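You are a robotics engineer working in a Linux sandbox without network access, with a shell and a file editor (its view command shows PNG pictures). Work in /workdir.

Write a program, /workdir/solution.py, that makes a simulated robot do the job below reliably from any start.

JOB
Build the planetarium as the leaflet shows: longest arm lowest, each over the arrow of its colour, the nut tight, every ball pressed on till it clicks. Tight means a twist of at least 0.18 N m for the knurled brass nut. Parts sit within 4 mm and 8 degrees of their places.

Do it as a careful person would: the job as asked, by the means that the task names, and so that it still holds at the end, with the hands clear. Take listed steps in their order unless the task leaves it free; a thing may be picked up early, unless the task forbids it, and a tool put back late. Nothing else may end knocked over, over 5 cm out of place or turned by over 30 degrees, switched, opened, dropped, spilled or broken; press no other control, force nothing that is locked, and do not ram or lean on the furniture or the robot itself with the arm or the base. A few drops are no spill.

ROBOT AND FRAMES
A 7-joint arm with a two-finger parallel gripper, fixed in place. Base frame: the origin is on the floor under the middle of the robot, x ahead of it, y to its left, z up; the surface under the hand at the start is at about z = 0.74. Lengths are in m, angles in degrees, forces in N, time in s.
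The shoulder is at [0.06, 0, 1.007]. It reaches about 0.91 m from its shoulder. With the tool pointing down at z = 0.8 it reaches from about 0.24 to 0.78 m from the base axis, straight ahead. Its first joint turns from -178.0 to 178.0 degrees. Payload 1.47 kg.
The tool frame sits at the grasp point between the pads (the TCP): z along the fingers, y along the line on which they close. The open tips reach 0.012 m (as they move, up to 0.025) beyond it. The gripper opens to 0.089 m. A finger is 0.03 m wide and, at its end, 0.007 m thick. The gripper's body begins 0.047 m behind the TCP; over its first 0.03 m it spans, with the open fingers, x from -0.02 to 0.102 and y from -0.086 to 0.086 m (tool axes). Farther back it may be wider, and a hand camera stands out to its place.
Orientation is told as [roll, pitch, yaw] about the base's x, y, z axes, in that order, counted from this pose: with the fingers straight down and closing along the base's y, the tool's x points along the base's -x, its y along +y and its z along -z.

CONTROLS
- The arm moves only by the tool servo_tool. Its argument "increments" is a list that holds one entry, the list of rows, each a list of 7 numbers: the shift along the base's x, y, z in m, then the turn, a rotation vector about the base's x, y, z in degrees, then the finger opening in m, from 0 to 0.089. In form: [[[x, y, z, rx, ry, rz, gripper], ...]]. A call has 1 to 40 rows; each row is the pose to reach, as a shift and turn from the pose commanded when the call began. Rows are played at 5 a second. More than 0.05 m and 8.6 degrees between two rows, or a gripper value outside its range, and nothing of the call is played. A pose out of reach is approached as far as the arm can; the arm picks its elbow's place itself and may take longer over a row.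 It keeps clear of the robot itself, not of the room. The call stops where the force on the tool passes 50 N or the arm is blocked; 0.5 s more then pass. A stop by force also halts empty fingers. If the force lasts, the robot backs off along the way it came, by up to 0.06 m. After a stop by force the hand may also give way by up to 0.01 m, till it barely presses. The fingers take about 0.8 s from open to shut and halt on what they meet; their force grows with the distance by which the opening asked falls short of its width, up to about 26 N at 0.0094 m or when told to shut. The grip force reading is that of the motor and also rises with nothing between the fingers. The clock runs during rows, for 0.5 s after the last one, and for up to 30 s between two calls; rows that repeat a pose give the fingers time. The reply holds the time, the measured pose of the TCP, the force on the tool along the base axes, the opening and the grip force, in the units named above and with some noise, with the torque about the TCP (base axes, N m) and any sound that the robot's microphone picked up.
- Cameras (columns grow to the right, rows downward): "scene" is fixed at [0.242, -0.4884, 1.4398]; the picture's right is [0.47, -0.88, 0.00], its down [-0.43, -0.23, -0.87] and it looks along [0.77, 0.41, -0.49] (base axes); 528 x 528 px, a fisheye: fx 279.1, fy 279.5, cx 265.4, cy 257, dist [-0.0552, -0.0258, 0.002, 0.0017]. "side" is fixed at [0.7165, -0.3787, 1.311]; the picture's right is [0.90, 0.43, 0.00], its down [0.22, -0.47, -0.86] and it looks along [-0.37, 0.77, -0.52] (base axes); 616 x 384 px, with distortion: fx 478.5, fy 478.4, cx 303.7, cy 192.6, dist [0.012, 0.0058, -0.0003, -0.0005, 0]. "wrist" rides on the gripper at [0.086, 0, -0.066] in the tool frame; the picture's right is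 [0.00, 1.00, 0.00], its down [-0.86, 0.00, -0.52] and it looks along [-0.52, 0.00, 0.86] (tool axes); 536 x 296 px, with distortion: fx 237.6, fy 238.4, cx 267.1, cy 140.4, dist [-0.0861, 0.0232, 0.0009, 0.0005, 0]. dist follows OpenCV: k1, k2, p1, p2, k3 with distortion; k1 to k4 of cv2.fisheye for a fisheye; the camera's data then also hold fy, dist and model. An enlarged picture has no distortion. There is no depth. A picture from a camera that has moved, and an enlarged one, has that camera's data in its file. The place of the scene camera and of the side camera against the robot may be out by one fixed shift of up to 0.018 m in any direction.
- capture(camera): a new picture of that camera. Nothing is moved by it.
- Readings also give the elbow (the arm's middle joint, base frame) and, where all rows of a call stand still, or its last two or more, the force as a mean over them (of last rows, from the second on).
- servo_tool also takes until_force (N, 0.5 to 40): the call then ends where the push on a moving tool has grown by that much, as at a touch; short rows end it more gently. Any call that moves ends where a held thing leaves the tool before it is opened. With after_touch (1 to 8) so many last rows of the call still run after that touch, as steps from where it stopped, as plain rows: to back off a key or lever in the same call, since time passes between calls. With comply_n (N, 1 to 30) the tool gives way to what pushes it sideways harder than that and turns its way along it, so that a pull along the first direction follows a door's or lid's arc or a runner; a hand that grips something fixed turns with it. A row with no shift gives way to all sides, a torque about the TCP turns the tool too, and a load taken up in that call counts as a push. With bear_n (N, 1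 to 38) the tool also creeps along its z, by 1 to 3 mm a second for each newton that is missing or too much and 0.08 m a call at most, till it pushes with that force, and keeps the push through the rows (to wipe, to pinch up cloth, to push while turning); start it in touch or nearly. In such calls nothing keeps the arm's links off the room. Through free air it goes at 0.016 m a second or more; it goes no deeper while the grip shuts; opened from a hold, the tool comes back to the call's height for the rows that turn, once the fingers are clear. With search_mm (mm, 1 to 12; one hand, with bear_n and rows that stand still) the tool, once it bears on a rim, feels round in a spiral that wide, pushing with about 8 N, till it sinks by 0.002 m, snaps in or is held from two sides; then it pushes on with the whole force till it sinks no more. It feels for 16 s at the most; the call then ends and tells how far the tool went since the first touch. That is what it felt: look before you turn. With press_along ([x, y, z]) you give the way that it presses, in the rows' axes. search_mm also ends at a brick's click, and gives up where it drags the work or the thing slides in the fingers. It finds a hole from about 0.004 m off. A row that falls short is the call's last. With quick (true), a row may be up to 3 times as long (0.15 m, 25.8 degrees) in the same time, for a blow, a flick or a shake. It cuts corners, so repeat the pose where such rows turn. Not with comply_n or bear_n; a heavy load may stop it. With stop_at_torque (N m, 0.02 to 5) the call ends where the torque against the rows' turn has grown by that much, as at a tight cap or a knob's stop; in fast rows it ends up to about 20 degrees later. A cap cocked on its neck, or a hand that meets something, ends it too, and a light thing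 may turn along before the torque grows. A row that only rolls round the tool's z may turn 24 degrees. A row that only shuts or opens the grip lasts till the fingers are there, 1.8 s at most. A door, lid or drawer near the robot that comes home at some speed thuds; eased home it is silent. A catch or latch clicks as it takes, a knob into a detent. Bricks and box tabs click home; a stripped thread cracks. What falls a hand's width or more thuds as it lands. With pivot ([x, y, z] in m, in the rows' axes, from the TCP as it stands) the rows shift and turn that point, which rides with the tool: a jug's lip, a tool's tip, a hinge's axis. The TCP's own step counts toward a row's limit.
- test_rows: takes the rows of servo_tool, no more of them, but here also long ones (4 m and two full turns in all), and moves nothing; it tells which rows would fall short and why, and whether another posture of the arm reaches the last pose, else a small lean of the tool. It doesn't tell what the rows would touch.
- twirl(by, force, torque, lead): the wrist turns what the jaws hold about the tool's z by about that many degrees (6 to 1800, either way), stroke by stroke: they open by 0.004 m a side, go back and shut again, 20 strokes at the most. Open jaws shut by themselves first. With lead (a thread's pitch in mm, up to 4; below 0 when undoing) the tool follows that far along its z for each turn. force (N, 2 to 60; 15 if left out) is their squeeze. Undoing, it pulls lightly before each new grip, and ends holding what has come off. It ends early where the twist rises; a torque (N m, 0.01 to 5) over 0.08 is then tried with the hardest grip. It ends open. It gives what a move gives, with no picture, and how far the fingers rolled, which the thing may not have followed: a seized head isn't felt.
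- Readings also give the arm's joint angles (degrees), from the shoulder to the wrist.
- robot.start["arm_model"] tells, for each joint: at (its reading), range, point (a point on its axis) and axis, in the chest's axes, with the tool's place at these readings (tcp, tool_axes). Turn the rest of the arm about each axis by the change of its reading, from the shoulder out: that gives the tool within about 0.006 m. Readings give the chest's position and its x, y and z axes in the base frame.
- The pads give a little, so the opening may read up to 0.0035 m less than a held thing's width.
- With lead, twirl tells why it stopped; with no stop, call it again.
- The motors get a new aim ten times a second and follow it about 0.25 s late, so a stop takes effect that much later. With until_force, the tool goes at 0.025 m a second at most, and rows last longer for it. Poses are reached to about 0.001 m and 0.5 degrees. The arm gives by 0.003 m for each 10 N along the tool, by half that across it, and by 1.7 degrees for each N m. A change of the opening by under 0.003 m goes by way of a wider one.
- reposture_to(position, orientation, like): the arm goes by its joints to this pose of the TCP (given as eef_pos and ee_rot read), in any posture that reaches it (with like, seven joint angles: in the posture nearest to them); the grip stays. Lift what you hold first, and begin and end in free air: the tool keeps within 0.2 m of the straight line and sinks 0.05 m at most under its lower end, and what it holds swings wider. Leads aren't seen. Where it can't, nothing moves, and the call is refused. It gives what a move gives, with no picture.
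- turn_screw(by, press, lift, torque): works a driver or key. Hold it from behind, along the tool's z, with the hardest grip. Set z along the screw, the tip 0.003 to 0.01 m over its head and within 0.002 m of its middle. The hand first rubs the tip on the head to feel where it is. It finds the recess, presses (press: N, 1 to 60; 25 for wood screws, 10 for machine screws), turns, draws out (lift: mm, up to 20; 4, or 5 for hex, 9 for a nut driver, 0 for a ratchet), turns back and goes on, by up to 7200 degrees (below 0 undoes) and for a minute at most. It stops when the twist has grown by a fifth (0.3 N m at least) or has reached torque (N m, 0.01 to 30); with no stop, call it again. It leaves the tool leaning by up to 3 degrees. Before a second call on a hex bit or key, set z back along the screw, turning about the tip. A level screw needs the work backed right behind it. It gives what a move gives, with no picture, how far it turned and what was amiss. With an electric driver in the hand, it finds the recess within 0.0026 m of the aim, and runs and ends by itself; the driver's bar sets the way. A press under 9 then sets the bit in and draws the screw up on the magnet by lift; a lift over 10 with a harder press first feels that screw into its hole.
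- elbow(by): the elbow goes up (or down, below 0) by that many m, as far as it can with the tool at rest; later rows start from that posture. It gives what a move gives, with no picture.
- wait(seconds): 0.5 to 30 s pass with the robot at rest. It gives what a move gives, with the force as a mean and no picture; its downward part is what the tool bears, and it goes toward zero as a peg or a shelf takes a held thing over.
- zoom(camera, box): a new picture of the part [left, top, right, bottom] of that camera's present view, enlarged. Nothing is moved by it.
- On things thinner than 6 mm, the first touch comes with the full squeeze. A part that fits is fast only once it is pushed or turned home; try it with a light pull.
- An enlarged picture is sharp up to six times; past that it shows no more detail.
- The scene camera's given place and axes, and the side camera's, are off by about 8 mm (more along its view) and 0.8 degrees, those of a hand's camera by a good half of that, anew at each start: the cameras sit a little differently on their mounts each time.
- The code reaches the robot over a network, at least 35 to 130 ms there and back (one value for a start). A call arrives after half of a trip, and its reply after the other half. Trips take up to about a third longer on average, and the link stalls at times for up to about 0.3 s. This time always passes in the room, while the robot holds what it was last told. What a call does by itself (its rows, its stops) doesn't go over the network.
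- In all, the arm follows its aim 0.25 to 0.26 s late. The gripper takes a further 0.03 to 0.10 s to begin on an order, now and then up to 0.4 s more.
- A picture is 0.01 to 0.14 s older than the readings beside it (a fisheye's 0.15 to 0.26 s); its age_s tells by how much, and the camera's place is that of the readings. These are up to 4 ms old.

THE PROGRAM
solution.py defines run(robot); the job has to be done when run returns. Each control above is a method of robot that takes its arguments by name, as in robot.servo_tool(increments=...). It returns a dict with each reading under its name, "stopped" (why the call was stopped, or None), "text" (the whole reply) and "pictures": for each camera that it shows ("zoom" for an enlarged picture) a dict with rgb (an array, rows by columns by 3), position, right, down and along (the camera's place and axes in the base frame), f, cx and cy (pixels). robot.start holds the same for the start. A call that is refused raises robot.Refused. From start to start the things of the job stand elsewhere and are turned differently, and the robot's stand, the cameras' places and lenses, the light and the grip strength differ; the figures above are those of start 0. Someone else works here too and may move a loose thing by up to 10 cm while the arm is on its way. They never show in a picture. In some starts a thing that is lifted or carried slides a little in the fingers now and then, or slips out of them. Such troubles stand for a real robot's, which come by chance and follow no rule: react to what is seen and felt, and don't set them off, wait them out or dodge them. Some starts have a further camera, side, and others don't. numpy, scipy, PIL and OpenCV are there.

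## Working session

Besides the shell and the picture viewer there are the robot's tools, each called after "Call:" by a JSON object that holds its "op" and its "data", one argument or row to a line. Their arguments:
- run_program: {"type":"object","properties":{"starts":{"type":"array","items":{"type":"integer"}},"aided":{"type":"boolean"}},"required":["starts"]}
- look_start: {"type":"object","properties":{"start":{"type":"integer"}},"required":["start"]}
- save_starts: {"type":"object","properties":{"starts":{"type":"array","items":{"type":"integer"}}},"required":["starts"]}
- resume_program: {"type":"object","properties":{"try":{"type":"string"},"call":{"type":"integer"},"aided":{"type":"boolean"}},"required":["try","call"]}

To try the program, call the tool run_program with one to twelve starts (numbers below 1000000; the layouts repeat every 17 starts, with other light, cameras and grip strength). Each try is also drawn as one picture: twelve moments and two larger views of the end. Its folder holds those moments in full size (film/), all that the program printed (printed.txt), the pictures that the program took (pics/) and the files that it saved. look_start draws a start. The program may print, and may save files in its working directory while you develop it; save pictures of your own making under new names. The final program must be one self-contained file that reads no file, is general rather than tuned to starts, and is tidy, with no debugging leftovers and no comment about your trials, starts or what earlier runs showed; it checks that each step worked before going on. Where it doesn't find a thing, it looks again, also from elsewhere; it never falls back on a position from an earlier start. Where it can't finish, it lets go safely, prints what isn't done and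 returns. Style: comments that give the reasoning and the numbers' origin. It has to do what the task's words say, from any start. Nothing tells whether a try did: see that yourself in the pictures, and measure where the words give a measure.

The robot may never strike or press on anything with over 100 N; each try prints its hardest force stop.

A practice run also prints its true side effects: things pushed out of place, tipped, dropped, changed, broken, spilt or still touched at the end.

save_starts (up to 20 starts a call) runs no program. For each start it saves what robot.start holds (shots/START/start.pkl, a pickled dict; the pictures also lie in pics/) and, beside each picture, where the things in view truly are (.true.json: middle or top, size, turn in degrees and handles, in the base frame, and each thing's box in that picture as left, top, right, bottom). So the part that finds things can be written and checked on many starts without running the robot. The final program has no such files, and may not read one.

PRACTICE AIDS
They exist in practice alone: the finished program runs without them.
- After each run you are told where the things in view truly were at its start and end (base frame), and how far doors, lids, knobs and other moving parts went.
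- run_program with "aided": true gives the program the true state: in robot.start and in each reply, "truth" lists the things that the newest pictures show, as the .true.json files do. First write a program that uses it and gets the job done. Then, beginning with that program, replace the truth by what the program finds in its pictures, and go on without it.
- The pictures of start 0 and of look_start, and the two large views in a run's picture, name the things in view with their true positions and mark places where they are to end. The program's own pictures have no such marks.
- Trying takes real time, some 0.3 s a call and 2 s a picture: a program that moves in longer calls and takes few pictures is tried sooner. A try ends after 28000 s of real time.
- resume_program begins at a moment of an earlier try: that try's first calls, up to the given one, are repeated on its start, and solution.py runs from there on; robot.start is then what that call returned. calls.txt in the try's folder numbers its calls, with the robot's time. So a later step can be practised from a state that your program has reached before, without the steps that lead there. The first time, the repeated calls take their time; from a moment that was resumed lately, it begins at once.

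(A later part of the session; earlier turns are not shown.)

```bash
cd /workdir && ls && wc -l src/*.py dev/*.py && cat src/00_head.py src/10_geometry.py src/15_parts.py
```

```text
build.py
dev
pics
runs
shots
solution.py
src
start0
v
     7 src/00_head.py
   122 src/10_geometry.py
   160 src/15_parts.py
   197 src/20_robot.py
   153 src/30_room.py
   216 src/40_camera.py
   132 src/45_map.py
   178 src/50_survey.py
     9 src/90_run.py
    57 dev/cal0.py
    21 dev/det.py
    88 dev/harness.py
    17 dev/maps.py
    47 dev/meas.py
    22 dev/mont.py
  1265 dev/sol.py
    19 dev/t.py
     8 dev/truth.py
    69 dev/x0.py
  2787 total
"""Builds the planetarium in the order of its leaflet.

Everything is found with the hand camera. Its mounting error is first measured on the
star chart's arrows. A sweep over the table then gives a map of the parts and of what is
in the way. Each part is looked at again just before it is gripped, measured in the hand,
and brought down on its place with a limit on the force.
"""
import cv2
import numpy as np
from scipy import ndimage
from scipy.spatial.transform import Rotation

X, Y, Z = np.eye(3)


class Trouble(Exception):
    """A step did not work out; the message says which."""


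# ------------------------------------------------------------------ geometry
# Lengths are in mm and angles in degrees; poses are 4 x 4 matrices.

def rot(vector):
    return Rotation.from_rotvec(np.radians(vector)).as_matrix()


def rotvec(matrix):
    return np.degrees(Rotation.from_matrix(matrix).as_rotvec())


def pose(turn=np.eye(3), place=(0, 0, 0)):
    T = np.eye(4)
    T[:3, :3], T[:3, 3] = turn, place
    return T


def inverse(T):
    return pose(T[:3, :3].T, -T[:3, :3].T @ T[:3, 3])


def apply(T, points):
    return np.asarray(points, float) @ T[:3, :3].T + T[:3, 3]


def shifted(T, by):
    return pose(T[:3, :3], T[:3, 3] + by)


def norm(v):
    return np.linalg.norm(v, axis=-1)


def unit(v):
    return v / np.maximum(norm(v), 1e-12)[..., None]


def wrap(angle):
    return (angle + 180) % 360 - 180


def bearing(v):
    return np.degrees(np.arctan2(v[..., 1], v[..., 0]))


def heading(angle):
    a = np.radians(angle)
    return np.stack([np.cos(a), np.sin(a), np.zeros_like(a)], -1)


def angle_between(a, b):
    return np.degrees(np.arccos(np.clip((unit(a) * unit(b)).sum(-1), -1, 1)))


def tilt_of(T):
    return angle_between(T[:3, 2], Z)


def swing(a, b):
    """The shortest turn that takes direction a to direction b."""
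    axis = np.cross(a, b)
    if norm(axis) < 1e-9:
        axis = np.cross(a, X if abs(unit(a)[0]) < 0.9 else Y)
    return rot(unit(axis) * angle_between(a, b))


def apart(A, B):
    """Distance and angle between two poses."""
    return norm(A[:3, 3] - B[:3, 3]), norm(rotvec(B[:3, :3] @ A[:3, :3].T))


def between(A, B, share):
    turn = rot(share * rotvec(B[:3, :3] @ A[:3, :3].T)) @ A[:3, :3]
    return pose(turn, A[:3, 3] + share * (B[:3, 3] - A[:3, 3]))


def pointing_down(yaw, lean=0):
    """Tool axes with the camera on the side opposite to yaw. A positive lean swings
    the hand away from its camera's side, so that the camera looks more steeply down."""
    return rot(yaw * Z) @ rot(lean * Y) @ np.diag([-1., 1., -1.])


def circle(radius, z=0., x=0., y=0., n=48):
    return radius * heading(np.arange(n) * 360 / n) + (x, y, z)


def cylinder(radius, low, high, x=0., y=0.):
    return np.vstack([circle(radius, low, x, y), circle(radius, high, x, y)])


def corners(x0, x1, y0, y1, z0, z1):
    return np.array([[x, y, z] for x in (x0, x1) for y in (y0, y1) for z in (z0, z1)], float)


def beads(a, b, radius, spacing=None):
    """A rod as a row of spheres (x, y, z, radius), for clearance sums."""
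    a, b = np.asarray(a, float), np.asarray(b, float)
    n = int(np.ceil(norm(b - a) / (spacing or radius))) + 1
    return with_radius(np.linspace(a, b, n), radius)


def with_radius(points, radius):
    points = np.atleast_2d(points)
    return np.column_stack([points, np.full(len(points), radius)])


def moved(T, spheres):
    return np.column_stack([apply(T, spheres[:, :3]), spheres[:, 3]])



# ------------------------------------------------------------------ the kit
# Sizes were measured in enlarged pictures. A part has solids (convex point sets, whose
# outlines show in a picture), marks (polygons on its faces) and beads (for clearance).

ARMS = ("blue", "teal", "yellow", "orange", "red", "green", "white", "brown")   # longest first
ARROWS = ("green", "blue", "orange", "white", "teal", "red", "brown", "yellow")  # anticlockwise
RADIUS = {"sun": 24, "orange": 19, "yellow": 16, "teal": 13, "blue": 12.5, "green": 11,
          "white": 10.5, "red": 9, "brown": 8, "moon": 6.5}
CHART, COLLAR, POST_TOP = 18, 34, 138.5     # heights over the table
HUB = 12                                    # height of an arm's hub, and of the nut's rim
TRAY_FLOOR = 6

# A hue is the red and the blue share of a colour, in per cent; shadows hardly change it.
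# These were measured with the white balance that gives the arrows the hues listed here.
ARROW_HUE = {"green": (27.7, 23.6), "blue": (23.6, 48.7), "orange": (54.6, 14), "white": (38, 27.6),
             "teal": (21.5, 36), "red": (60.3, 17.4), "brown": (48, 19.8), "yellow": (48.4, 13)}
ARM_HUE = {"blue": (25, 47), "teal": (24.5, 35), "yellow": (49, 12.7), "orange": (54, 15),
           "red": (65, 14), "green": (26, 22.4), "white": (38.3, 27.3), "brown": (50, 17.5)}
BALL_HUE = {"sun": (56.5, 10), "orange": (47.5, 19), "yellow": (51, 10.4), "teal": (23.5, 35.3),
            "blue": (24.6, 46), "green": (25, 26.5), "white": (40, 25.5), "red": (66, 14),
            "brown": (51, 17.5), "moon": (37.5, 29)}
WOOD, SLATE, PAPER = (43.2, 22.9), (37.4, 30.2), (38.2, 27.8)


class Part:
    """top is the radius and height of the circle by which a part is known from above."""
    pose = None
    seated = False
    shapes, marks = (), ()

    def solids(self, eye):
        return self.shapes

    def cover(self, eye):
        """What of it hides other things."""
        return self.solids(eye)

    def spheres(self):
        return moved(self.pose, self.beads)


class Chart(Part):
    """The base: origin on the table under the post, x towards the green arrow."""
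    name = "star chart"
    arrow = np.array([[56.96, -14.27, CHART], [83.26, 0, CHART], [56.96, 14.27, CHART]])
    beads = with_radius(np.vstack([circle(r, 7, n=r // 2) for r in (22, 37, 52, 67, 80)]), 12)

    def __init__(self):
        self.marks = [self.arrow @ rot(45 * k * Z).T for k in range(8)]


class Post(Part):
    name = "post"
    shapes = (cylinder(22, CHART, 26), cylinder(14, CHART, COLLAR),
              corners(-5, 5, -5, 5, COLLAR, 126.4), cylinder(4, 126, POST_TOP))
    beads = np.vstack([beads((0, 0, COLLAR), (0, 0, POST_TOP - 6), 7, 4),
                       with_radius(circle(13, 24, n=10), 10)])

    def __init__(self, chart):
        self.chart = chart

    @property
    def pose(self):
        return self.chart.pose


class Arm(Part):
    """Origin in the middle of the hub's underside, x along the beam."""

    def __init__(self, colour):
        self.name, self.colour, self.level = colour + " arm", colour, ARMS.index(colour)
        self.length, self.hue, self.top = 146 - 15 * self.level, ARM_HUE[colour], (14, HUB)
        self.arrow = 45 * ARROWS.index(colour)
        # The risers bring all planets' pins to one height. A pin is given by its foot.
        self.pins = {colour: np.array([self.length, 0, 100. - HUB * self.level])}
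        hub, beam = cylinder(14, 0, HUB), corners(10, self.length + 5, -5, 5, 1, 7)
        self.shapes = [hub, beam]
        self.beads = [with_radius(circle(8, 6, n=10), 6.5), beads((14, 0, 4), (self.length + 1, 0, 4), 5.3, 4)]
        if colour == "green":
            self.pins["moon"] = np.array([self.length, 29, 44.])
            self.shapes.append(corners(self.length - 5, self.length + 5, 0, 34, 1, 7))
            self.beads.append(beads((self.length, 0, 4), (self.length, 30, 4), 5.3, 4))
        for x, y, z in self.pins.values():
            self.shapes += [cylinder(3.5, 7, z, x, y),
                            np.vstack([cylinder(1.75, z, z + 4.8, x, y), circle(0.8, z + 6, x, y)])]
            self.beads.append(beads((x, y, 7), (x, y, z + 3), 3.8))
        self.beads = np.vstack(self.beads)
        # The square hole is cut so that the arm points along its arrow.
        self.marks = [circle(5.2 * 2 ** 0.5, HUB, n=4) @ rot((45 - self.arrow) * Z).T]


class Nut(Part):
    """Origin in the middle of its underside."""
    name, hue, top = "nut", (53, 11), (15, HUB)
    pins = {"sun": np.array([0, 0, 19.5])}
    shapes = (cylinder(14.7, 0, HUB), cylinder(6, HUB, 19.5), cylinder(1.75, 19.5, 24.5))
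    beads = np.vstack([with_radius(circle(8.5, 6, n=10), 7), with_radius((0, 0, 18), 7)])


class Ring(Part):
    """Origin in the middle of its underside."""
    name, hue, top = "ring", (43, 22.5), (28, 4)
    shapes = (cylinder(28, 0, 4),)
    marks = (circle(16.5, 4),)
    beads = with_radius(circle(24, 2, n=30), 4.5)


class Ball(Part):
    """Origin at the centre; the stub with the hole points along -z, once that has been seen."""
    oriented = False

    def __init__(self, colour):
        self.colour, self.radius, self.hue = colour, RADIUS[colour], BALL_HUE[colour]
        self.top = (self.radius, 0)
        self.name = colour if colour in ("sun", "moon") else colour + " planet"
        self.depth = np.sqrt(self.radius ** 2 - 25) + 4     # from the centre to the stub's end
        self.shapes = [cylinder(5, -self.depth, 4 - self.depth)]
        self.beads = np.array([[0, 0, 0, self.radius], [0, 0, 4 - self.depth, 5]])
        if colour == "yellow":                              # has a flange for the ring
            self.shapes.append(cylinder(18.5, -5, -3))
            self.top = (17.5, 0)
            self.beads = np.vstack([self.beads, with_radius(circle(15.5, -4, n=16), 3)])

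    def solids(self, eye):
        share = (self.radius / norm(eye)) ** 2
        limb = circle(self.radius * np.sqrt(1 - share), n=72) @ swing(Z, eye).T + share * eye
        return [limb] + self.shapes[0 if self.oriented else 1:]


class Tray(Part):
    """A shallow tray; origin on the table under its middle, x along its longer side."""

    def __init__(self, name, width, pegs):
        self.name, self.half = name, np.array([145, width / 2])
        x, y = self.half
        self.marks = [np.array([[-x, -y, 8], [x, -y, 8], [x, y, 8], [-x, y, 8]])]
        rim = self.marks[0] * ((x - 3) / x, (y - 3) / y, 1)
        self.beads = np.vstack([beads(a, b, 3.3, 4) for a, b in zip(rim, np.roll(rim, 1, 0))]
                               + [[(x, y, 10, 6.5), (x, y, 17, 2.5)] for x, y in pegs])


class Leaflet(Part):
    """Origin in the middle of its lower edge; it leans back along y."""
    name = "leaflet"
    slope = np.array([0, np.cos(np.radians(62)), np.sin(np.radians(62))])
    marks = (np.array([-205 * X, 205 * X, 205 * X + 300 * slope, -205 * X + 300 * slope]),)
    beads = with_radius(np.arange(-210, 211, 15)[:, None] * X + 12 * np.cross(slope, X), 15)
    beads = (beads + np.outer(np.arange(10, 311, 15), [*slope, 0])[:, None]).reshape(-1, 4)

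    def cover(self, eye):
        return [self.marks[0] * (1.06, 1, 1)]


class Cloth(Part):
    pose = np.eye(4)

    def __init__(self, name, spheres):
        self.name, self.beads = name, spheres
```

```bash
cd /workdir && cat src/20_robot.py src/30_room.py
```

```text
# ------------------------------------------------------------------ the robot

OPEN = 89.
# The hand camera's nominal place in the tool frame (columns: right, down, along).
MOUNT = pose(rot(-31.09 * Y) @ rot(90 * Z), (86.4, 0, -66.3))


def finger_reach(gap):
    """How far the tips lie beyond the TCP: each finger swings on 55 mm links,
    which gives the stated 12 mm when open and 25 mm at most."""
    return np.sqrt(55 ** 2 - (gap / 2 - 9) ** 2) - 30


def hand_boxes(gap):
    """The hand as boxes (x0, x1, y0, y1, z0, z1) in the tool frame, from the stated
    sizes and from pictures of it. The first four are the fingers."""
    g, tip = gap / 2, finger_reach(gap)
    elbow = 54 + 0.36 * gap
    side = [(-16, 16, g, g + 7, tip - 42, tip), (-10, 10, g + 7, g + 14, tip - 42, tip - 11),
            (-17, 17, min(g, 14), g + 22, -60, tip - 40), (-17, 17, g + 22, g + 36, -70, tip - 52),
            (-10, 10, 40, elbow, -100, tip - 58)]
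    boxes = [b for x0, x1, y0, y1, z0, z1 in side
             for b in ((x0, x1, y0, y1, z0, z1), (x0, x1, -y1, -y0, z0, z1))]
    return np.array(boxes + [
        (-22, 22, -53, 53, -77, -47), (-38, 38, -53, 53, -150, -77),     # body
        (-57, -25, -19, 19, -118, -76),                                  # box on its back
        (68, 104, -16, 16, -86, -48),                                    # camera
        (55, 75, -7, 7, -106, -78), (35, 55, -7, 7, -125, -95),          # its stick
        (-48, 48, -55, 55, -290, -150)], float)                          # wrist


class Chain:
    """The arm's kinematics, from robot.start, for many postures at once."""

    def __init__(self, start):
        model = start["arm_model"]
        chest = pose(np.array(start["chest axes"]).T, 1000 * np.array(start["chest position"]))
        self.points = apply(chest, 1000 * np.array(model["point"]))
        self.axes = unit(np.array(model["axis"]) @ chest[:3, :3].T)
        self.at = np.array(model["at"], float)
        self.tool = chest @ pose(rot(rotvec(np.array(model["tool_axes"]).T)),
                                 1000 * np.array(model["tcp"]))
        self.shoulder = self.points[0]
        # Plans keep 10 degrees off every stop. They also keep the elbow bent and the
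        # wrist short of straight, where the joints would have to race.
        self.low, self.high = np.array(model["range"], float).T + [[10], [-10]]
        self.low[3], self.low[5] = 28, 8

    def forward(self, joints):
        """Tool poses, and each joint's point and axis."""
        n = len(joints)
        R, p = np.tile(np.eye(3), (n, 1, 1)), np.zeros((n, 3))
        points, axes = np.empty((n, 7, 3)), np.empty((n, 7, 3))
        for j, (point, axis) in enumerate(zip(self.points, self.axes)):
            points[:, j], axes[:, j] = R @ point + p, R @ axis
            R = R @ rot((joints[:, j] - self.at[j])[:, None] * axis)
            p = points[:, j] - R @ point
        T = np.tile(np.eye(4), (n, 1, 1))
        T[:, :3, :3], T[:, :3, 3] = R, p
        return T @ self.tool, points, axes

    def solve(self, goals, near=None):
        """Joint angles for each tool pose, with the elbow as upright as may be,
        and whether the pose is reached."""
        goals = np.asarray(goals).reshape(-1, 4, 4)
        if near is None:
            q = np.tile([0., 10, 0, 100, 0, 70, 0], (len(goals), 1))
            q[:, 0] = bearing(goals[:, :3, 3] - 250 * goals[:, :3, 2] - self.shoulder)
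            upright = np.array([swing(T[:3, 2], -Z) @ T[:3, 0] for T in goals])
            q[:, 6] = wrap(q[:, 0] - bearing(upright))
        else:
            q = np.broadcast_to(near, (len(goals), 7))
        q = np.clip(q, self.low, self.high)
        for step in range(36):
            T, points, axes = self.forward(q)
            # 4 mm count as much as one degree.
            miss = np.hstack([(goals[:, :3, 3] - T[:, :3, 3]) / 4,
                              rotvec(goals[:, :3, :3] @ T[:, :3, :3].transpose(0, 2, 1))])
            J = np.concatenate([np.cross(axes, T[:, None, :3, 3] - points) * np.pi / 720, axes], 2)
            slope = (J @ miss[..., None])[..., 0]
            pull = 3e-3 if step < 26 else 0
            slope[:, 2] -= pull * q[:, 2]
            held = ((q <= self.low) & (slope < 0)) | ((q >= self.high) & (slope > 0))
            damping = 2e-3 + 1e4 * held + pull * (np.arange(7) == 2)
            H = J @ J.transpose(0, 2, 1) + damping[:, :, None] * np.eye(7)
            change = np.linalg.solve(H, slope[..., None])[..., 0]
            change /= np.maximum(1, np.abs(change).max(1, keepdims=True) / 20)
            q = np.clip(q + change, self.low, self.high)
        return q, norm(miss) < 0.15

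    @staticmethod
    def strain(joints):
        """0 for an easy posture; grows with a swung elbow, a stretched arm or a flat wrist."""
        q = np.atleast_2d(joints)
        return (np.abs(q[:, 2]) / 40 + np.maximum(0, 45 - q[:, 3]) / 20
                + np.maximum(0, 25 - q[:, 5]) / 15 + np.maximum(0, np.abs(q[:, 6]) - 140) / 40
                + np.maximum(0, q[:, 3] - 160) / 15)


class Hand:
    """The robot's controls, in absolute poses."""

    def __init__(self, robot):
        self.robot = robot
        self.chain = Chain(robot.start)
        self.note(robot.start)
        self.aim = self.pose.copy()     # what the robot takes to be the commanded pose
        self.opening = OPEN

    def note(self, reply):
        turn = Rotation.from_euler("xyz", reply["ee_rot"], degrees=True).as_matrix()
        self.pose = pose(turn @ pointing_down(0), 1000 * np.array(reply["eef_pos"]))
        self.joints = np.array(reply["joint angles"], float)
        self.gap = 1000 * reply["finger_gap"]
        self.force = np.array(reply.get("mean force", reply["force"]), float)
        self.stopped = reply["stopped"] or ""
        self.text = reply["text"]

    def rows(self, poses):
        return [[[*map(float, (T[:3, 3] - self.aim[:3, 3]) / 1000),
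                  *map(float, rotvec(T[:3, :3] @ self.aim[:3, :3].T)),
                  float(self.opening / 1000)] for T in poses]]

    def play(self, poses, opening=None, rest=1, **options):
        """Go through the poses, five a second. False if the robot stopped short."""
        if opening is not None:
            self.opening = float(np.clip(opening, 0, OPEN))
        poses = list(poses) + [poses[-1]] * rest
        while poses:
            # A row is a turn from the call's start, so a call stays well under half a turn.
            far = [i for i, T in enumerate(poses) if apart(self.aim, T)[1] > 165]
            count = min([40] + far)
            now, poses = poses[:count], poses[count:]
            self.note(self.robot.servo_tool(increments=self.rows(now), **options))
            short = self.stopped or "out of reach" in self.text
            if short or "bear_n" in options:
                self.aim = self.pose.copy()
                return not short
            self.aim = now[-1].copy()
        return True

    def line(self, goal, step=20., opening=None, rest=1, **options):
        """A straight move, step mm a row."""
        distance, angle = apart(self.aim, goal)
        n = max(1, int(np.ceil(max(distance / step, angle / 7))))
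        poses = [between(self.aim, goal, (i + 1) / n) for i in range(n)]
        return self.play(poses, opening, rest, **options)

    def reposture(self, goal, joints):
        """Go by the joints. A wide swing is made in parts, as the robot allows 0.2 m off the chord."""
        count = int(np.abs(joints - self.joints)[0] / 70) + 1
        postures = np.linspace(self.joints, joints, count + 1)[1:]
        for T, like in zip([*self.chain.forward(postures)[0][:-1], goal], postures):
            angles = Rotation.from_matrix(T[:3, :3] @ pointing_down(0)).as_euler("xyz", degrees=True)
            try:
                self.note(self.robot.reposture_to(position=(T[:3, 3] / 1000).tolist(),
                                                  orientation=angles.tolist(), like=like.tolist()))
            except self.robot.Refused:
                return False
            log("  reposture", self.joints, np.abs(like - self.joints).max())
            self.aim = self.pose.copy() if self.stopped else T.copy()
            if self.stopped:
                return False
        return True

    def grip(self, opening):
        return self.play([self.aim], opening, rest=2)

    def settle(self, goal, within, tries=6):
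        """The joints stick and slip by some 0.5 mm at the tool, so close in on the
        goal by its reading; within is the sideways error that will do."""
        for _ in range(tries):
            miss = goal[:3, 3] - self.pose[:3, 3]
            distance, angle = apart(self.pose, goal)
            if norm(miss[:2]) < within and distance < within + 0.8 and angle < 0.5:
                return True
            self.trim(0.7)
            self.line(goal, 5)
        return False

    def trim(self, share):
        """At rest in free air, a steady gap between aim and reading is an error of the aim."""
        self.aim = between(self.aim, self.pose, share)

    def wait(self, seconds=0.5):
        self.note(self.robot.wait(seconds=seconds))

    def reaches(self, poses):
        """The robot's own verdict on a path."""
        picks = np.unique(np.linspace(0, len(poses) - 1, min(len(poses), 12)).round().astype(int))
        try:
            reply = self.robot.test_rows(increments=self.rows([poses[i] for i in picks]))
        except self.robot.Refused:
            return True
        return "would fall short" not in reply["text"]


# ------------------------------------------------------------------ clearance and paths

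class Room:
    """What is known to stand on the table, as spheres, and how far the hand keeps from it."""

    def __init__(self, hand):
        self.hand = hand
        self.table = 740.       # as stated; measured once the star chart is found
        self.fog = 150.         # until the table is mapped, anything might stand this high
        self.trays = []
        self.things = {}        # name: anything with a spheres() method
        self.load = None        # spheres of the held part, in the tool frame
        foot = hand.chain.shoulder * (1, 1, 0)
        self.column = beads(foot + 700 * Z, foot + 1020 * Z, 75, 40)

    def spheres(self, skip=()):
        return np.vstack([self.column] + [t.spheres() for name, t in self.things.items()
                                          if name not in skip and t.pose is not None])

    def ground(self, points):
        """The height of the table or tray under each point."""
        points = np.asarray(points, float)
        height = np.full(points.shape[:-1], self.table)
        for tray in self.trays:
            over = (np.abs(apply(inverse(tray.pose), points)[..., :2]) < tray.half - 3).all(-1)
            height = height + TRAY_FLOOR * over
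        return height

    def clearance(self, poses, gap, skip=(), load=None, tips=0., horizon=30.):
        """For each tool pose, the least distance of hand and load to anything (up to
        horizon). The fingertips may come nearer to the floor by tips."""
        poses = np.asarray(poses).reshape(-1, 4, 4)
        boxes = hand_boxes(gap)
        middle, half = (boxes[:, ::2] + boxes[:, 1::2]) / 2, (boxes[:, 1::2] - boxes[:, ::2]) / 2
        points = np.vstack([corners(*b) for b in boxes]) @ poses[:, :3, :3].transpose(0, 2, 1)
        points += poses[:, None, :3, 3]
        height = points[..., 2] - self.ground(points) - self.fog
        height[:, :16] += tips
        least = np.minimum(height.min(1), horizon)
        spheres = self.spheres(skip)
        for i, T in enumerate(poses):
            local = (spheres[:, :3] - T[:3, 3]) @ T[:3, :3]
            near = (np.abs(local - (23, 0, -132)) - spheres[:, 3:] < np.add((81, 87, 158), horizon)).all(1)
            if near.any():
                beyond = np.abs(local[near, None] - middle) - half
                distance = norm(np.maximum(beyond, 0)) + np.minimum(beyond.max(-1), 0)
                least[i] = min(least[i], (distance.min(1) - spheres[near, 3]).min())
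            if load is not None:
                low, high = load[:, :3].min(0), load[:, :3].max(0)
                reach = spheres[:, 3:] + load[:, 3].max() + horizon
                near = ((local > low - reach) & (local < high + reach)).all(1)
                if near.any():
                    distance = norm(local[near, None] - load[:, :3]) - load[:, 3] - spheres[near, 3:]
                    least[i] = min(least[i], distance.min())
                world = apply(T, load[:, :3])
                least[i] = min(least[i], (world[:, 2] - load[:, 3] - self.ground(world) - self.fog).min())
        return least

    def arm_clearance(self, joints):
        """The same for the forearm and wrist links, which are about 100 mm thick."""
        points = self.hand.chain.forward(np.atleast_2d(joints))[1]
        share = np.linspace(0.3, 1, 5)[:, None]
        links = points[:, 3, None] * (1 - share) + points[:, 5, None] * share
        spheres = self.spheres()[len(self.column):]
        spheres = spheres[spheres[:, 2] + spheres[:, 3] > self.table + 60]
        least = links[..., 2].min(1) - self.table
        if len(spheres):
            least = np.minimum(least, (norm(links[:, :, None] - spheres[:, :3]) - spheres[:, 3]).min((1, 2)))
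        return least - 70

    def raised(self, T, joints, height):
        """The pose lifted to a height, and drawn in as far as the reach there demands."""
        if T[2, 3] >= height - 5:
            return T, joints
        inward = unit((self.hand.chain.shoulder - T[:3, 3]) * (1, 1, 0))
        tries = [shifted(T, (height - T[2, 3]) * Z + d * inward) for d in (0, 15, 30, 50, 75, 110, -30, -60)]
        q, ok = self.hand.chain.solve(tries, joints)
        return (tries[ok.argmax()], q[ok.argmax()]) if ok.any() else (None, None)

    def route(self, goal, joints, gap, by_joints):
        """The lowest clear way to the goal, as the pose to rise to, the pose to sink from
        and the posture there. Straight legs keep 20 mm from everything, less only near an
        end that is itself closer; a crossing by the joints is less exact and keeps 35 mm."""
        hand = self.hand
        start = hand.aim
        ends = self.clearance([start, goal], gap, load=self.load)
        lowest = min(start[2, 3], goal[2, 3])
        heights = [self.table + h for h in (80, 120, 160, 200, 240, 280, 330, 380) if self.table + h > lowest + 15]
        for height in [lowest] + heights:
            (A, qa), (B, qb) = self.raised(start, hand.joints, height), self.raised(goal, joints, height)
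            if A is None or B is None:
                continue
            if by_joints:
                crossing = hand.chain.forward(np.linspace(qa, qb, int(np.abs(qb - qa).max() / 2.5) + 2))[0]
                if self.clearance(crossing, gap, load=self.load, horizon=40).min() < 35:
                    continue
            path = np.concatenate([straight(start, A), straight(B, goal)] + ([] if by_joints else [straight(A, B)]))
            need = np.full(len(path), 20.)
            for end, room in zip((start, goal), ends):
                way = norm(path[:, :3, 3] - end[:3, 3])
                aside = norm(path[:, :2, 3] - end[:2, 3])
                need = np.minimum(need, min(room, 6) - 2 + 0.02 * way + 0.3 * aside)
            if (self.clearance(path, gap, load=self.load) >= need).all():
                return A, B, qb
        return None

    def travel(self, goal, opening=None, rest=2):
        """Bring the hand to a pose in free air. False if there is no way or the move was stopped."""
        hand = self.hand
        joints, ok = hand.chain.solve(goal)
        near, near_ok = hand.chain.solve(goal, hand.joints)
        if near_ok[0] and (not ok[0] or hand.chain.strain(near)[0] < hand.chain.strain(joints)[0] + 0.7):
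            joints, ok = near, near_ok
        if not ok[0]:
            log("no IK for", goal[:3, 3])
            return False
        # In straight moves the elbow drifts and the wrist can't unwind, so long ones go by the joints.
        swivel = np.abs(joints[0] - hand.joints)
        far = swivel[[0, 2, 4]].max() > 35 or swivel[6] > 130 or apart(hand.aim, goal)[0] > 300
        step = 45 if self.load is None else 36
        for by_joints in (far, not far):
            way = self.route(goal, joints[0], max(hand.gap, opening or 0), by_joints)
            if way is None:
                continue
            A, B, posture = way
            up, down = paced(hand.aim, A, step), paced(B, goal, step) or [goal]
            if by_joints:
                if up and not hand.play(up, rest=0):
                    return False
                if hand.reposture(B, posture):
                    return hand.play(down, opening, rest)
                if hand.stopped:
                    return False
            elif hand.reaches(up + paced(A, B, step) + down):
                return hand.play(up + paced(A, B, step) + down, opening, rest)
        log("no way to", goal[:3, 3])
        return False


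def straight(A, B):
    distance, angle = apart(A, B)
    return [between(A, B, share) for share in np.linspace(0, 1, int(max(distance / 12, angle / 3)) + 2)]


def paced(A, B, step):
    """Rows from one pose to another, within the robot's limits per row and eased at both ends."""
    distance, angle = apart(A, B)
    if distance < 0.01 and angle < 0.01:
        return []
    n = int(np.ceil(max(distance / step, angle / 8) + 1))
    speed = np.minimum(1, np.minimum(np.arange(n) + 1, n - np.arange(n)) / 2)
    return [between(A, B, share) for share in np.cumsum(speed) / speed.sum()]
```

```bash
cd /workdir && cat src/40_camera.py src/45_map.py
```

```text
# ------------------------------------------------------------------ the hand camera

class View:
    """An undistorted picture, with the hand's state when it was taken."""

    def __init__(self, camera, picture):
        self.source = camera
        self.rgb = np.ascontiguousarray(picture["rgb"])
        self.height, self.width = self.rgb.shape[:2]
        self.f, self.centre = picture["f"], np.array([picture["cx"], picture["cy"]])
        axes = rot(rotvec(np.array([picture[k] for k in ("right", "down", "along")]).T))
        self.told = pose(axes, 1000 * np.array(picture["position"])) @ inverse(MOUNT)
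        self.gap = camera.hand.gap

    @property
    def tool(self):
        bias = self.source.bias
        return pose(rot(-bias[3:]) @ self.told[:3, :3], self.told[:3, 3] - bias[:3])

    @property
    def eye(self):
        return self.tool @ self.source.mount

    def project(self, points):
        """Pixels of points given in the camera's frame."""
        return self.centre + self.f * points[..., :2] / np.maximum(points[..., 2:], 5)

    def pixels(self, points):
        return self.project(apply(inverse(self.eye), points))

    def inside(self, pixels, margin=0):
        return ((pixels >= margin) & (pixels <= (self.width - 1 - margin, self.height - 1 - margin))).all(-1)

    def on_plane(self, pixels, height):
        eye = self.eye
        rays = np.concatenate([(pixels - self.centre) / self.f, np.ones_like(pixels[..., :1])], -1) @ eye[:3, :3].T
        return eye[:3, 3] + rays * ((height - eye[2, 3]) / np.minimum(rays[..., 2], -0.05))[..., None]

    def depths(self, things=(), grow=1.5):
        """For each pixel, how near the fingers or any of the things come in front of the camera."""
        seen = inverse(self.eye)
        bodies = [apply(inverse(self.source.mount), corners(*box)) for box in hand_boxes(self.gap)[:6]]
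        for thing in things:
            C = seen @ thing.pose
            bodies += [apply(C, solid) for solid in thing.cover(inverse(C)[:3, 3])]
        depth = np.full((self.height, self.width), 1e4, np.float32)
        for body in sorted(bodies, key=lambda b: -b[:, 2].min()):
            near, pixels = body[:, 2].min(), self.project(body)
            if body[:, 2].max() > 10 and (pixels.max(0) > 0).all() and (pixels.min(0) < (self.width, self.height)).all():
                hull = cv2.convexHull(pixels.round().astype(np.int32))
                cv2.fillConvexPoly(depth, hull, float(near))
                width = 2 * grow * self.f / max(body[:, 2].mean(), 60)
                cv2.polylines(depth, [hull], True, float(near), max(1, int(width)))
        return depth

    def outline(self, part, C):
        """Points on the edges that the part shows when its pose in the camera's frame is C,
        and the outward normal of each in the picture."""
        union = np.zeros((self.height, self.width), np.uint8)
        loops = []
        for solid in part.solids(inverse(C)[:3, 3]):
            pixels = self.project(apply(C, solid))
            hull = cv2.convexHull(pixels.astype(np.float32), returnPoints=False)[:, 0]
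            cv2.fillConvexPoly(union, (16 * pixels[hull]).round().astype(np.int32), 1, shift=4)
            loops.append((solid[hull], True))
        points, normals = [np.empty((0, 3))], [np.empty((0, 2))]
        for loop, silhouette in loops + [(mark, False) for mark in part.marks]:
            pixels = self.project(apply(C, loop))
            sides = np.roll(pixels, -1, 0) - pixels
            along = np.concatenate([[0], np.cumsum(norm(sides))])
            at = np.arange(1, min(along[-1], 2e4), 3.)
            side = np.searchsorted(along, at) - 1
            share = ((at - along[side]) / norm(sides[side]))[:, None]
            p = loop[side] * (1 - share) + np.roll(loop, -1, 0)[side] * share
            n = unit(sides[side])[:, ::-1] * (1, -1)
            uv = self.project(apply(C, p))
            n *= np.sign(((uv - pixels.mean(0)) * n).sum(1))[:, None]
            keep = self.inside(uv, 5)
            if silhouette:
                keep &= sample(union, uv + 2.5 * n, cv2.INTER_NEAREST) == 0
            elif len(loop) < 8:         # corners blur
                keep &= np.minimum(at - along[side], along[side + 1] - at) > 3
            points.append(p[keep])
            normals.append(n[keep])
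        return np.vstack(points), np.vstack(normals)

    def nearest_edge(self, pixels, normals, reach):
        """How far along each normal the best edge lies, and its contrast. A change of hue
        counts more than one of brightness, which shadows make too."""
        steps = np.arange(-reach - 2, reach + 2.1, 0.5)
        grid = pixels[:, None] + steps[:, None] * normals[:, None]
        across = normals[:, None, ::-1] * (1, -1)
        image = self.rgb.astype(np.float32)
        profile = sum(sample(image, grid + k * across) for k in (-1, 0, 1)) / 3
        change, level = profile[:, 5:] - profile[:, :-5], (profile[:, 5:] + profile[:, :-5]) / 2
        shade = (change * unit(level + 8)).sum(-1)
        contrast = np.sqrt(6 * (change ** 2).sum(-1) - 5 * shade ** 2 + 1e-9) / np.sqrt(norm(level) + 30)
        middles = (steps[5:] + steps[:-5]) / 2
        best = (contrast * (1 - 0.3 * (middles / reach) ** 2))[:, 1:-1].argmax(1) + 1
        a, b, c = (contrast[np.arange(len(best)), best + k] for k in (-1, 0, 1))
        offset = middles[best] + 0.25 * np.clip((a - c) / np.minimum(a - 2 * b + c, -1e-6), -2, 2)
        return offset, b * ((b >= a * 0.97) & (b >= c * 0.97))

    def plan(self, image, corner, shape, scale, height):
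        """The picture, or an image of its size, redrawn as a map of a level plane
        (columns along x, rows along y, scale mm a pixel)."""
        seen = inverse(self.eye)
        K = np.array([[self.f, 0, self.centre[0]], [0, self.f, self.centre[1]], [0, 0, 1]])
        H = K @ np.column_stack([scale * seen[:3, :2], apply(seen, (*corner[:2], height))])
        return cv2.warpPerspective(image, H, shape[::-1], flags=cv2.INTER_LINEAR | cv2.WARP_INVERSE_MAP)


def sample(image, pixels, how=cv2.INTER_LINEAR):
    """The image's values at any array of pixel positions."""
    flat = np.asarray(pixels, np.float32).reshape(-1, 2)
    grid = np.resize(flat, (len(flat) // 1000 + 1, 1000, 2)) if len(flat) else np.zeros((1, 1, 2), np.float32)
    values = cv2.remap(image, grid, None, how, borderMode=cv2.BORDER_REPLICATE)
    return values.reshape(-1, *image.shape[2:])[:len(flat)].reshape(pixels.shape[:-1] + image.shape[2:])


def match_edges(part, views, placed, sigma, slack, others=()):
    """Fit a part's edges to pictures. placed(x, view) gives the part's pose in the camera's
    frame for the unknowns x, which are expected within sigma; slack is how many mm the
    edges may be out at first. Returns x and the share of the edges that was found."""
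    sigma = np.asarray(sigma, float)
    x = np.zeros(len(sigma))
    depths = [view.depths(others) for view in views]
    share = 0.
    for narrowing in (1, 0.7, 0.45, 0.3, 0.15, 0, 0):
        slopes, misses, weights, scales = [], [], [], []
        for view, depth in zip(views, depths):
            C = placed(x, view)
            points, normals = view.outline(part, C)
            seen = apply(C, points)
            clear = sample(depth, view.project(seen), cv2.INTER_NEAREST) > seen[:, 2] + 3
            if clear.sum() < 8:
                continue
            points, normals, pixels = points[clear], normals[clear], view.project(seen[clear])
            zoom = view.f / seen[clear, 2].mean()
            reach = max(2.5, 0.35 * zoom, narrowing * slack * zoom)
            offset, contrast = view.nearest_edge(pixels, normals, round(2 * reach) / 2)
            slopes.append(np.column_stack([((view.project(apply(placed(x + 0.01 * e, view), points)) - pixels)
                                            * normals).sum(1) / 0.01 for e in np.eye(len(x))]))
            misses.append(offset)
            weights.append(np.clip(contrast / 1.5 - 0.3, 0, 1))
            scales.append(np.full(len(offset), reach / 4))
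        if not slopes:
            return x, 0.
        J, miss, weight, scale = map(np.concatenate, (slopes, misses, weights, scales))
        step = np.zeros(len(x))
        for k in (3, 2, 1.4, 1, 1):
            # Neighbouring points err together: about ten count as one independent reading.
            w = 0.1 * weight / (scale ** 2 + ((miss - J @ step) / k) ** 2)
            step = np.linalg.solve(J.T @ (w[:, None] * J) + np.diag(sigma ** -2), J.T @ (w * miss) - x / sigma ** 2)
        x = x + step
        share = np.mean((weight > 0.3) & (np.abs(miss - J @ step) < 2 * scale))
    return x, share


def nudged(T, x, axes=np.eye(3)):
    """The pose shifted by x[:3] and turned about its origin by x[3:], both in the given axes."""
    return pose(rot(axes @ x[3:6]) @ T[:3, :3], T[:3, 3] + axes @ x[:3])


def fit(part, T, views, sigma, slack, others=(), axes=np.eye(3)):
    """Refine the pose of a part that stands still while the views are taken."""
    seen = {view: inverse(view.eye) for view in views}
    x, share = match_edges(part, views, lambda x, view: seen[view] @ nudged(T, x, axes), sigma, slack, others)
    return nudged(T, x, axes), share


class Camera:
    def __init__(self, hand):
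        self.hand = hand
        self.lens = {k: v for k, v in hand.robot.start["pictures"]["wrist"].items() if k != "rgb"}
        self.size = np.array(hand.robot.start["pictures"]["wrist"]["rgb"].shape[1::-1])
        self.mount, self.balance = MOUNT, np.ones(3)
        self.biases, self.bias = [], np.zeros(6)

    def take(self, box=None):
        box = (0, 0, *self.size) if box is None else box
        reply = self.hand.robot.zoom(camera="wrist", box=[int(b) for b in box])
        view = View(self, reply["pictures"]["zoom"])
        # A picture's stated place is finer and fresher than the last move's reading,
        # but lies off it by a constant, which is averaged out here.
        T = self.hand.pose
        self.biases.append([*(view.told - T)[:3, 3], *rotvec(view.told[:3, :3] @ T[:3, :3].T)])
        self.bias = np.median(self.biases, 0)
        return view

    def raw_pixels(self, points, tool):
        """Where points lie in the camera's own, distorted picture."""
        seen = apply(inverse(tool @ self.mount), points)
        flat = np.clip(seen[..., :2] / np.maximum(seen[..., 2:], 5), -1.5, 1.5)
        r2, lens = (flat ** 2).sum(-1, keepdims=True), self.lens
        flat *= 1 + lens["dist"][0] * r2 + lens["dist"][1] * r2 ** 2
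        return flat * lens["f"] + (lens["cx"], lens["cy"])

    def frame(self, points, margin):
        """An enlarged picture that holds the points, with a margin in mm round them."""
        points = np.atleast_2d(points)
        pixels = self.raw_pixels(points, self.hand.pose)
        distance = norm(points - apply(self.hand.pose, self.mount[:3, 3])).min()
        low, high = pixels.min(0), pixels.max(0)
        # Enlarging more than six times shows nothing more.
        half = self.size / 2 * np.clip(((high - low + 2 * margin * self.lens["f"] / distance) / self.size).max(), 1 / 6, 1)
        middle = np.clip((low + high) / 2, half, self.size - half)
        return self.take(np.concatenate([middle - half, middle + half]).round())

    def viewpoint(self, target, distance, yaw, lean, up=10, right=0):
        """The tool pose that has the target so many degrees off the picture's middle."""
        R = pointing_down(yaw, lean)
        ray = self.mount[:3, :3] @ unit(np.array([np.tan(np.radians(right)), -np.tan(np.radians(up)), 1]))
        return pose(R, target - R @ (self.mount[:3, 3] + distance * ray))


# ------------------------------------------------------------------ maps of the table

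def tone(rgb, balance=1.):
    """Hue and, as a third value, brightness on a scale where like steps are alike in weight."""
    rgb = np.asarray(rgb, np.float32) * np.float32(balance) + 4
    total = rgb.sum(-1)
    return np.stack([100 * rgb[..., 0] / total, 100 * rgb[..., 2] / total, 8 * np.log(total)], -1)


def likeness(tones, hue, spread=1.):
    """0 to 1 for how well tones match a hue. Sheen pales a colour, so more is allowed that way."""
    away = np.subtract(hue, PAPER) + 1e-3
    along, off = unit(away).astype(np.float32), tones[..., :2] - np.float32(hue)
    paler = off @ along / float(1.7 + 0.17 * norm(away))
    aside = off @ (along[::-1] * np.float32((1, -1))) / float(1.5 + 0.05 * norm(away))
    return np.exp(-(paler ** 2 + aside ** 2) / (2 * spread ** 2))


def distinct(a, b):
    """0 to 1 for how clearly two tones differ."""
    square = ((a - b) ** 2).sum(-1)
    return square / (square + 9)


def grid(radius, scale):
    span = np.arange(-int(radius / scale), int(radius / scale) + 1) * scale
    return np.stack(np.meshgrid(span, span), -1).astype(np.float32)


def peaks(score, spacing, count):
    """(column, row) of the highest local maxima."""
    rows, columns = np.nonzero(score >= cv2.dilate(score, np.ones((spacing, spacing), np.uint8)))
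    best = np.argsort(-score[rows, columns])[:count]
    return np.column_stack([columns[best], rows[best]])


class Map:
    """Views merged into one picture from above, true to scale at the height where
    hubs and small balls lie."""

    def __init__(self, views, height, low, high, hiding=(), scale=1.5):
        self.views = views
        self.corner, self.scale, self.height = np.array(low[:2], float), scale, height
        shape = tuple(int(n) for n in (np.subtract(high, low)[1::-1] / scale))
        total, weights = np.zeros(shape + (3,), np.float32), np.zeros(shape, np.float32)
        for view in views:
            # Each view counts most in its middle, and not at all where the table is hidden.
            clear = np.pad(view.depths(hiding) > 1e3, 1).astype(np.uint8)
            weight = (cv2.distanceTransform(clear, cv2.DIST_L2, 3)[1:-1, 1:-1] / 100) ** 3
            shrink = scale * view.f / (view.eye[2, 3] - height)
            rgb = cv2.GaussianBlur(view.rgb, (0, 0), shrink / 2.5) if shrink > 1.5 else view.rgb
            weight = view.plan(weight, self.corner, shape, scale, height)
            total += weight[..., None] * view.plan(rgb, self.corner, shape, scale, height)
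            weights += weight
        self.known = weights > 1e-4
        total /= np.maximum(weights, 1e-4)[..., None]
        self.tones = tone(cv2.GaussianBlur(total, (0, 0), 0.7), views[0].source.balance)

    def pixels(self, points):
        return (np.asarray(points)[..., :2] - self.corner) / self.scale

    def places(self, pixels, z=0.):
        xy = self.corner + self.scale * np.asarray(pixels, float)
        return np.concatenate([xy, np.full(xy.shape[:-1] + (1,), z)], -1)

    def witnesses(self, place):
        """The views that show a place on the map, the most squarely first."""
        point = np.array([*place[:2], self.height])
        margin = {view: np.minimum(view.pixels(point), (view.width, view.height) - view.pixels(point)).min()
                  for view in self.views}
        return sorted((view for view in self.views if margin[view] > 0), key=margin.get, reverse=True)

    def patches(self, mask, closing, opening, least):
        """Outlines of the large regions of a mask, in mm; closing and opening in mm, least in mm^2."""
        mask = (mask & self.known).astype(np.uint8)
        for how, size in ((cv2.MORPH_OPEN, 4), (cv2.MORPH_CLOSE, closing), (cv2.MORPH_OPEN, opening)):
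            mask = cv2.morphologyEx(mask, how, (norm(grid(size / 2, self.scale)) <= size / 2).astype(np.uint8))
        outlines = [self.places(c[:, 0])[:, :2].astype(np.float32)
                    for c in cv2.findContours(mask, cv2.RETR_EXTERNAL, cv2.CHAIN_APPROX_SIMPLE)[0]]
        return sorted((c for c in outlines if cv2.contourArea(c) > least), key=cv2.contourArea, reverse=True)

    def rectangle(self, inside, outside, half, open_side=False):
        """The pose of the rectangle that best has the one mask in it and the other round it
        (but for its +y side, if that is open), and the mean agreement, up to 1."""
        coarse = 6.
        inside, outside = (cv2.resize((mask & self.known).astype(np.float32), None, None, self.scale / coarse,
                                      self.scale / coarse, cv2.INTER_AREA) for mask in (inside, outside))
        offsets = grid(norm(half) + 30, coarse)
        best = (0, None)
        for yaw in range(0, 360 if open_side else 180, 3):
            local = offsets @ rot(yaw * Z)[:2, :2].astype(np.float32)
            depth = (half - np.abs(local)).min(-1)
            within = ((depth > 0) & (depth < 50)).astype(np.float32)
            band = ((depth <= 0) & (depth > -20) & ~(open_side & (local[..., 1] > half[1]))).astype(np.float32)
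            score = (cv2.filter2D(inside - outside / 2, -1, within / within.sum(), borderType=cv2.BORDER_CONSTANT)
                     + cv2.filter2D(outside - inside / 2, -1, band / band.sum(), borderType=cv2.BORDER_CONSTANT)) / 2
            _, value, _, spot = cv2.minMaxLoc(score)
            if value > best[0]:
                best = value, pose(rot(yaw * Z), self.places((np.add(spot, 0.5) * coarse / self.scale) - 0.5))
        return best[::-1]

    def region(self, polygon):
        mask = np.zeros(self.known.shape, np.uint8)
        return cv2.fillPoly(mask, [self.pixels(polygon).round().astype(np.int32)], 1) > 0

    def discs(self, part, allowed, count):
        """The likeliest places of a round thing of the part's hue that differs from what is all round it."""
        radius = part.top[0]
        hole = 17.5 if isinstance(part, Ring) else 7.5 if isinstance(part, Arm) else 0
        distance = norm(grid(radius, self.scale))
        kernel = ((distance >= hole) & (distance <= 0.88 * radius)).astype(np.float32)
        inner = cv2.filter2D(self.tones, -1, kernel / kernel.sum())
        match = likeness(inner, part.hue, 1.4) * (allowed & self.known)
        rows, columns = np.nonzero(match > 0.15)
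        score = np.zeros(match.shape, np.float32)
        for step in ((radius + 3.5) / self.scale * heading(np.arange(0, 360, 30))[:, :2]).round().astype(int):
            outer = self.tones[np.clip(rows + step[1], 0, len(score) - 1), np.clip(columns + step[0], 0, score.shape[1] - 1)]
            score[rows, columns] += distinct(inner[rows, columns], outer) / 12
        score *= match ** 0.4
        found = [p for p in peaks(score, int(radius / self.scale) | 1, count) if score[p[1], p[0]] > 0.25]
        return [(self.places(p), inner[p[1], p[0]]) for p in found]

    def beam(self, arm, hub):
        """The direction in which a beam of the arm's hue and length leaves a hub, and how clear it is."""
        yaws = np.arange(0, 360, 1.5)
        middle = hub + np.arange(18, arm.length, 3.)[:, None, None] * heading(yaws)
        on, left, right = (sample(self.tones, self.pixels(middle + d * heading(yaws + 90))) for d in (0, 9, -9))
        score = (likeness(on, arm.hue, 1.6) ** 0.5 * np.minimum(distinct(on, left), distinct(on, right))).mean(0)
        score = ndimage.gaussian_filter1d(score, 1, mode="wrap")
        return yaws[score.argmax()], score.max()
```

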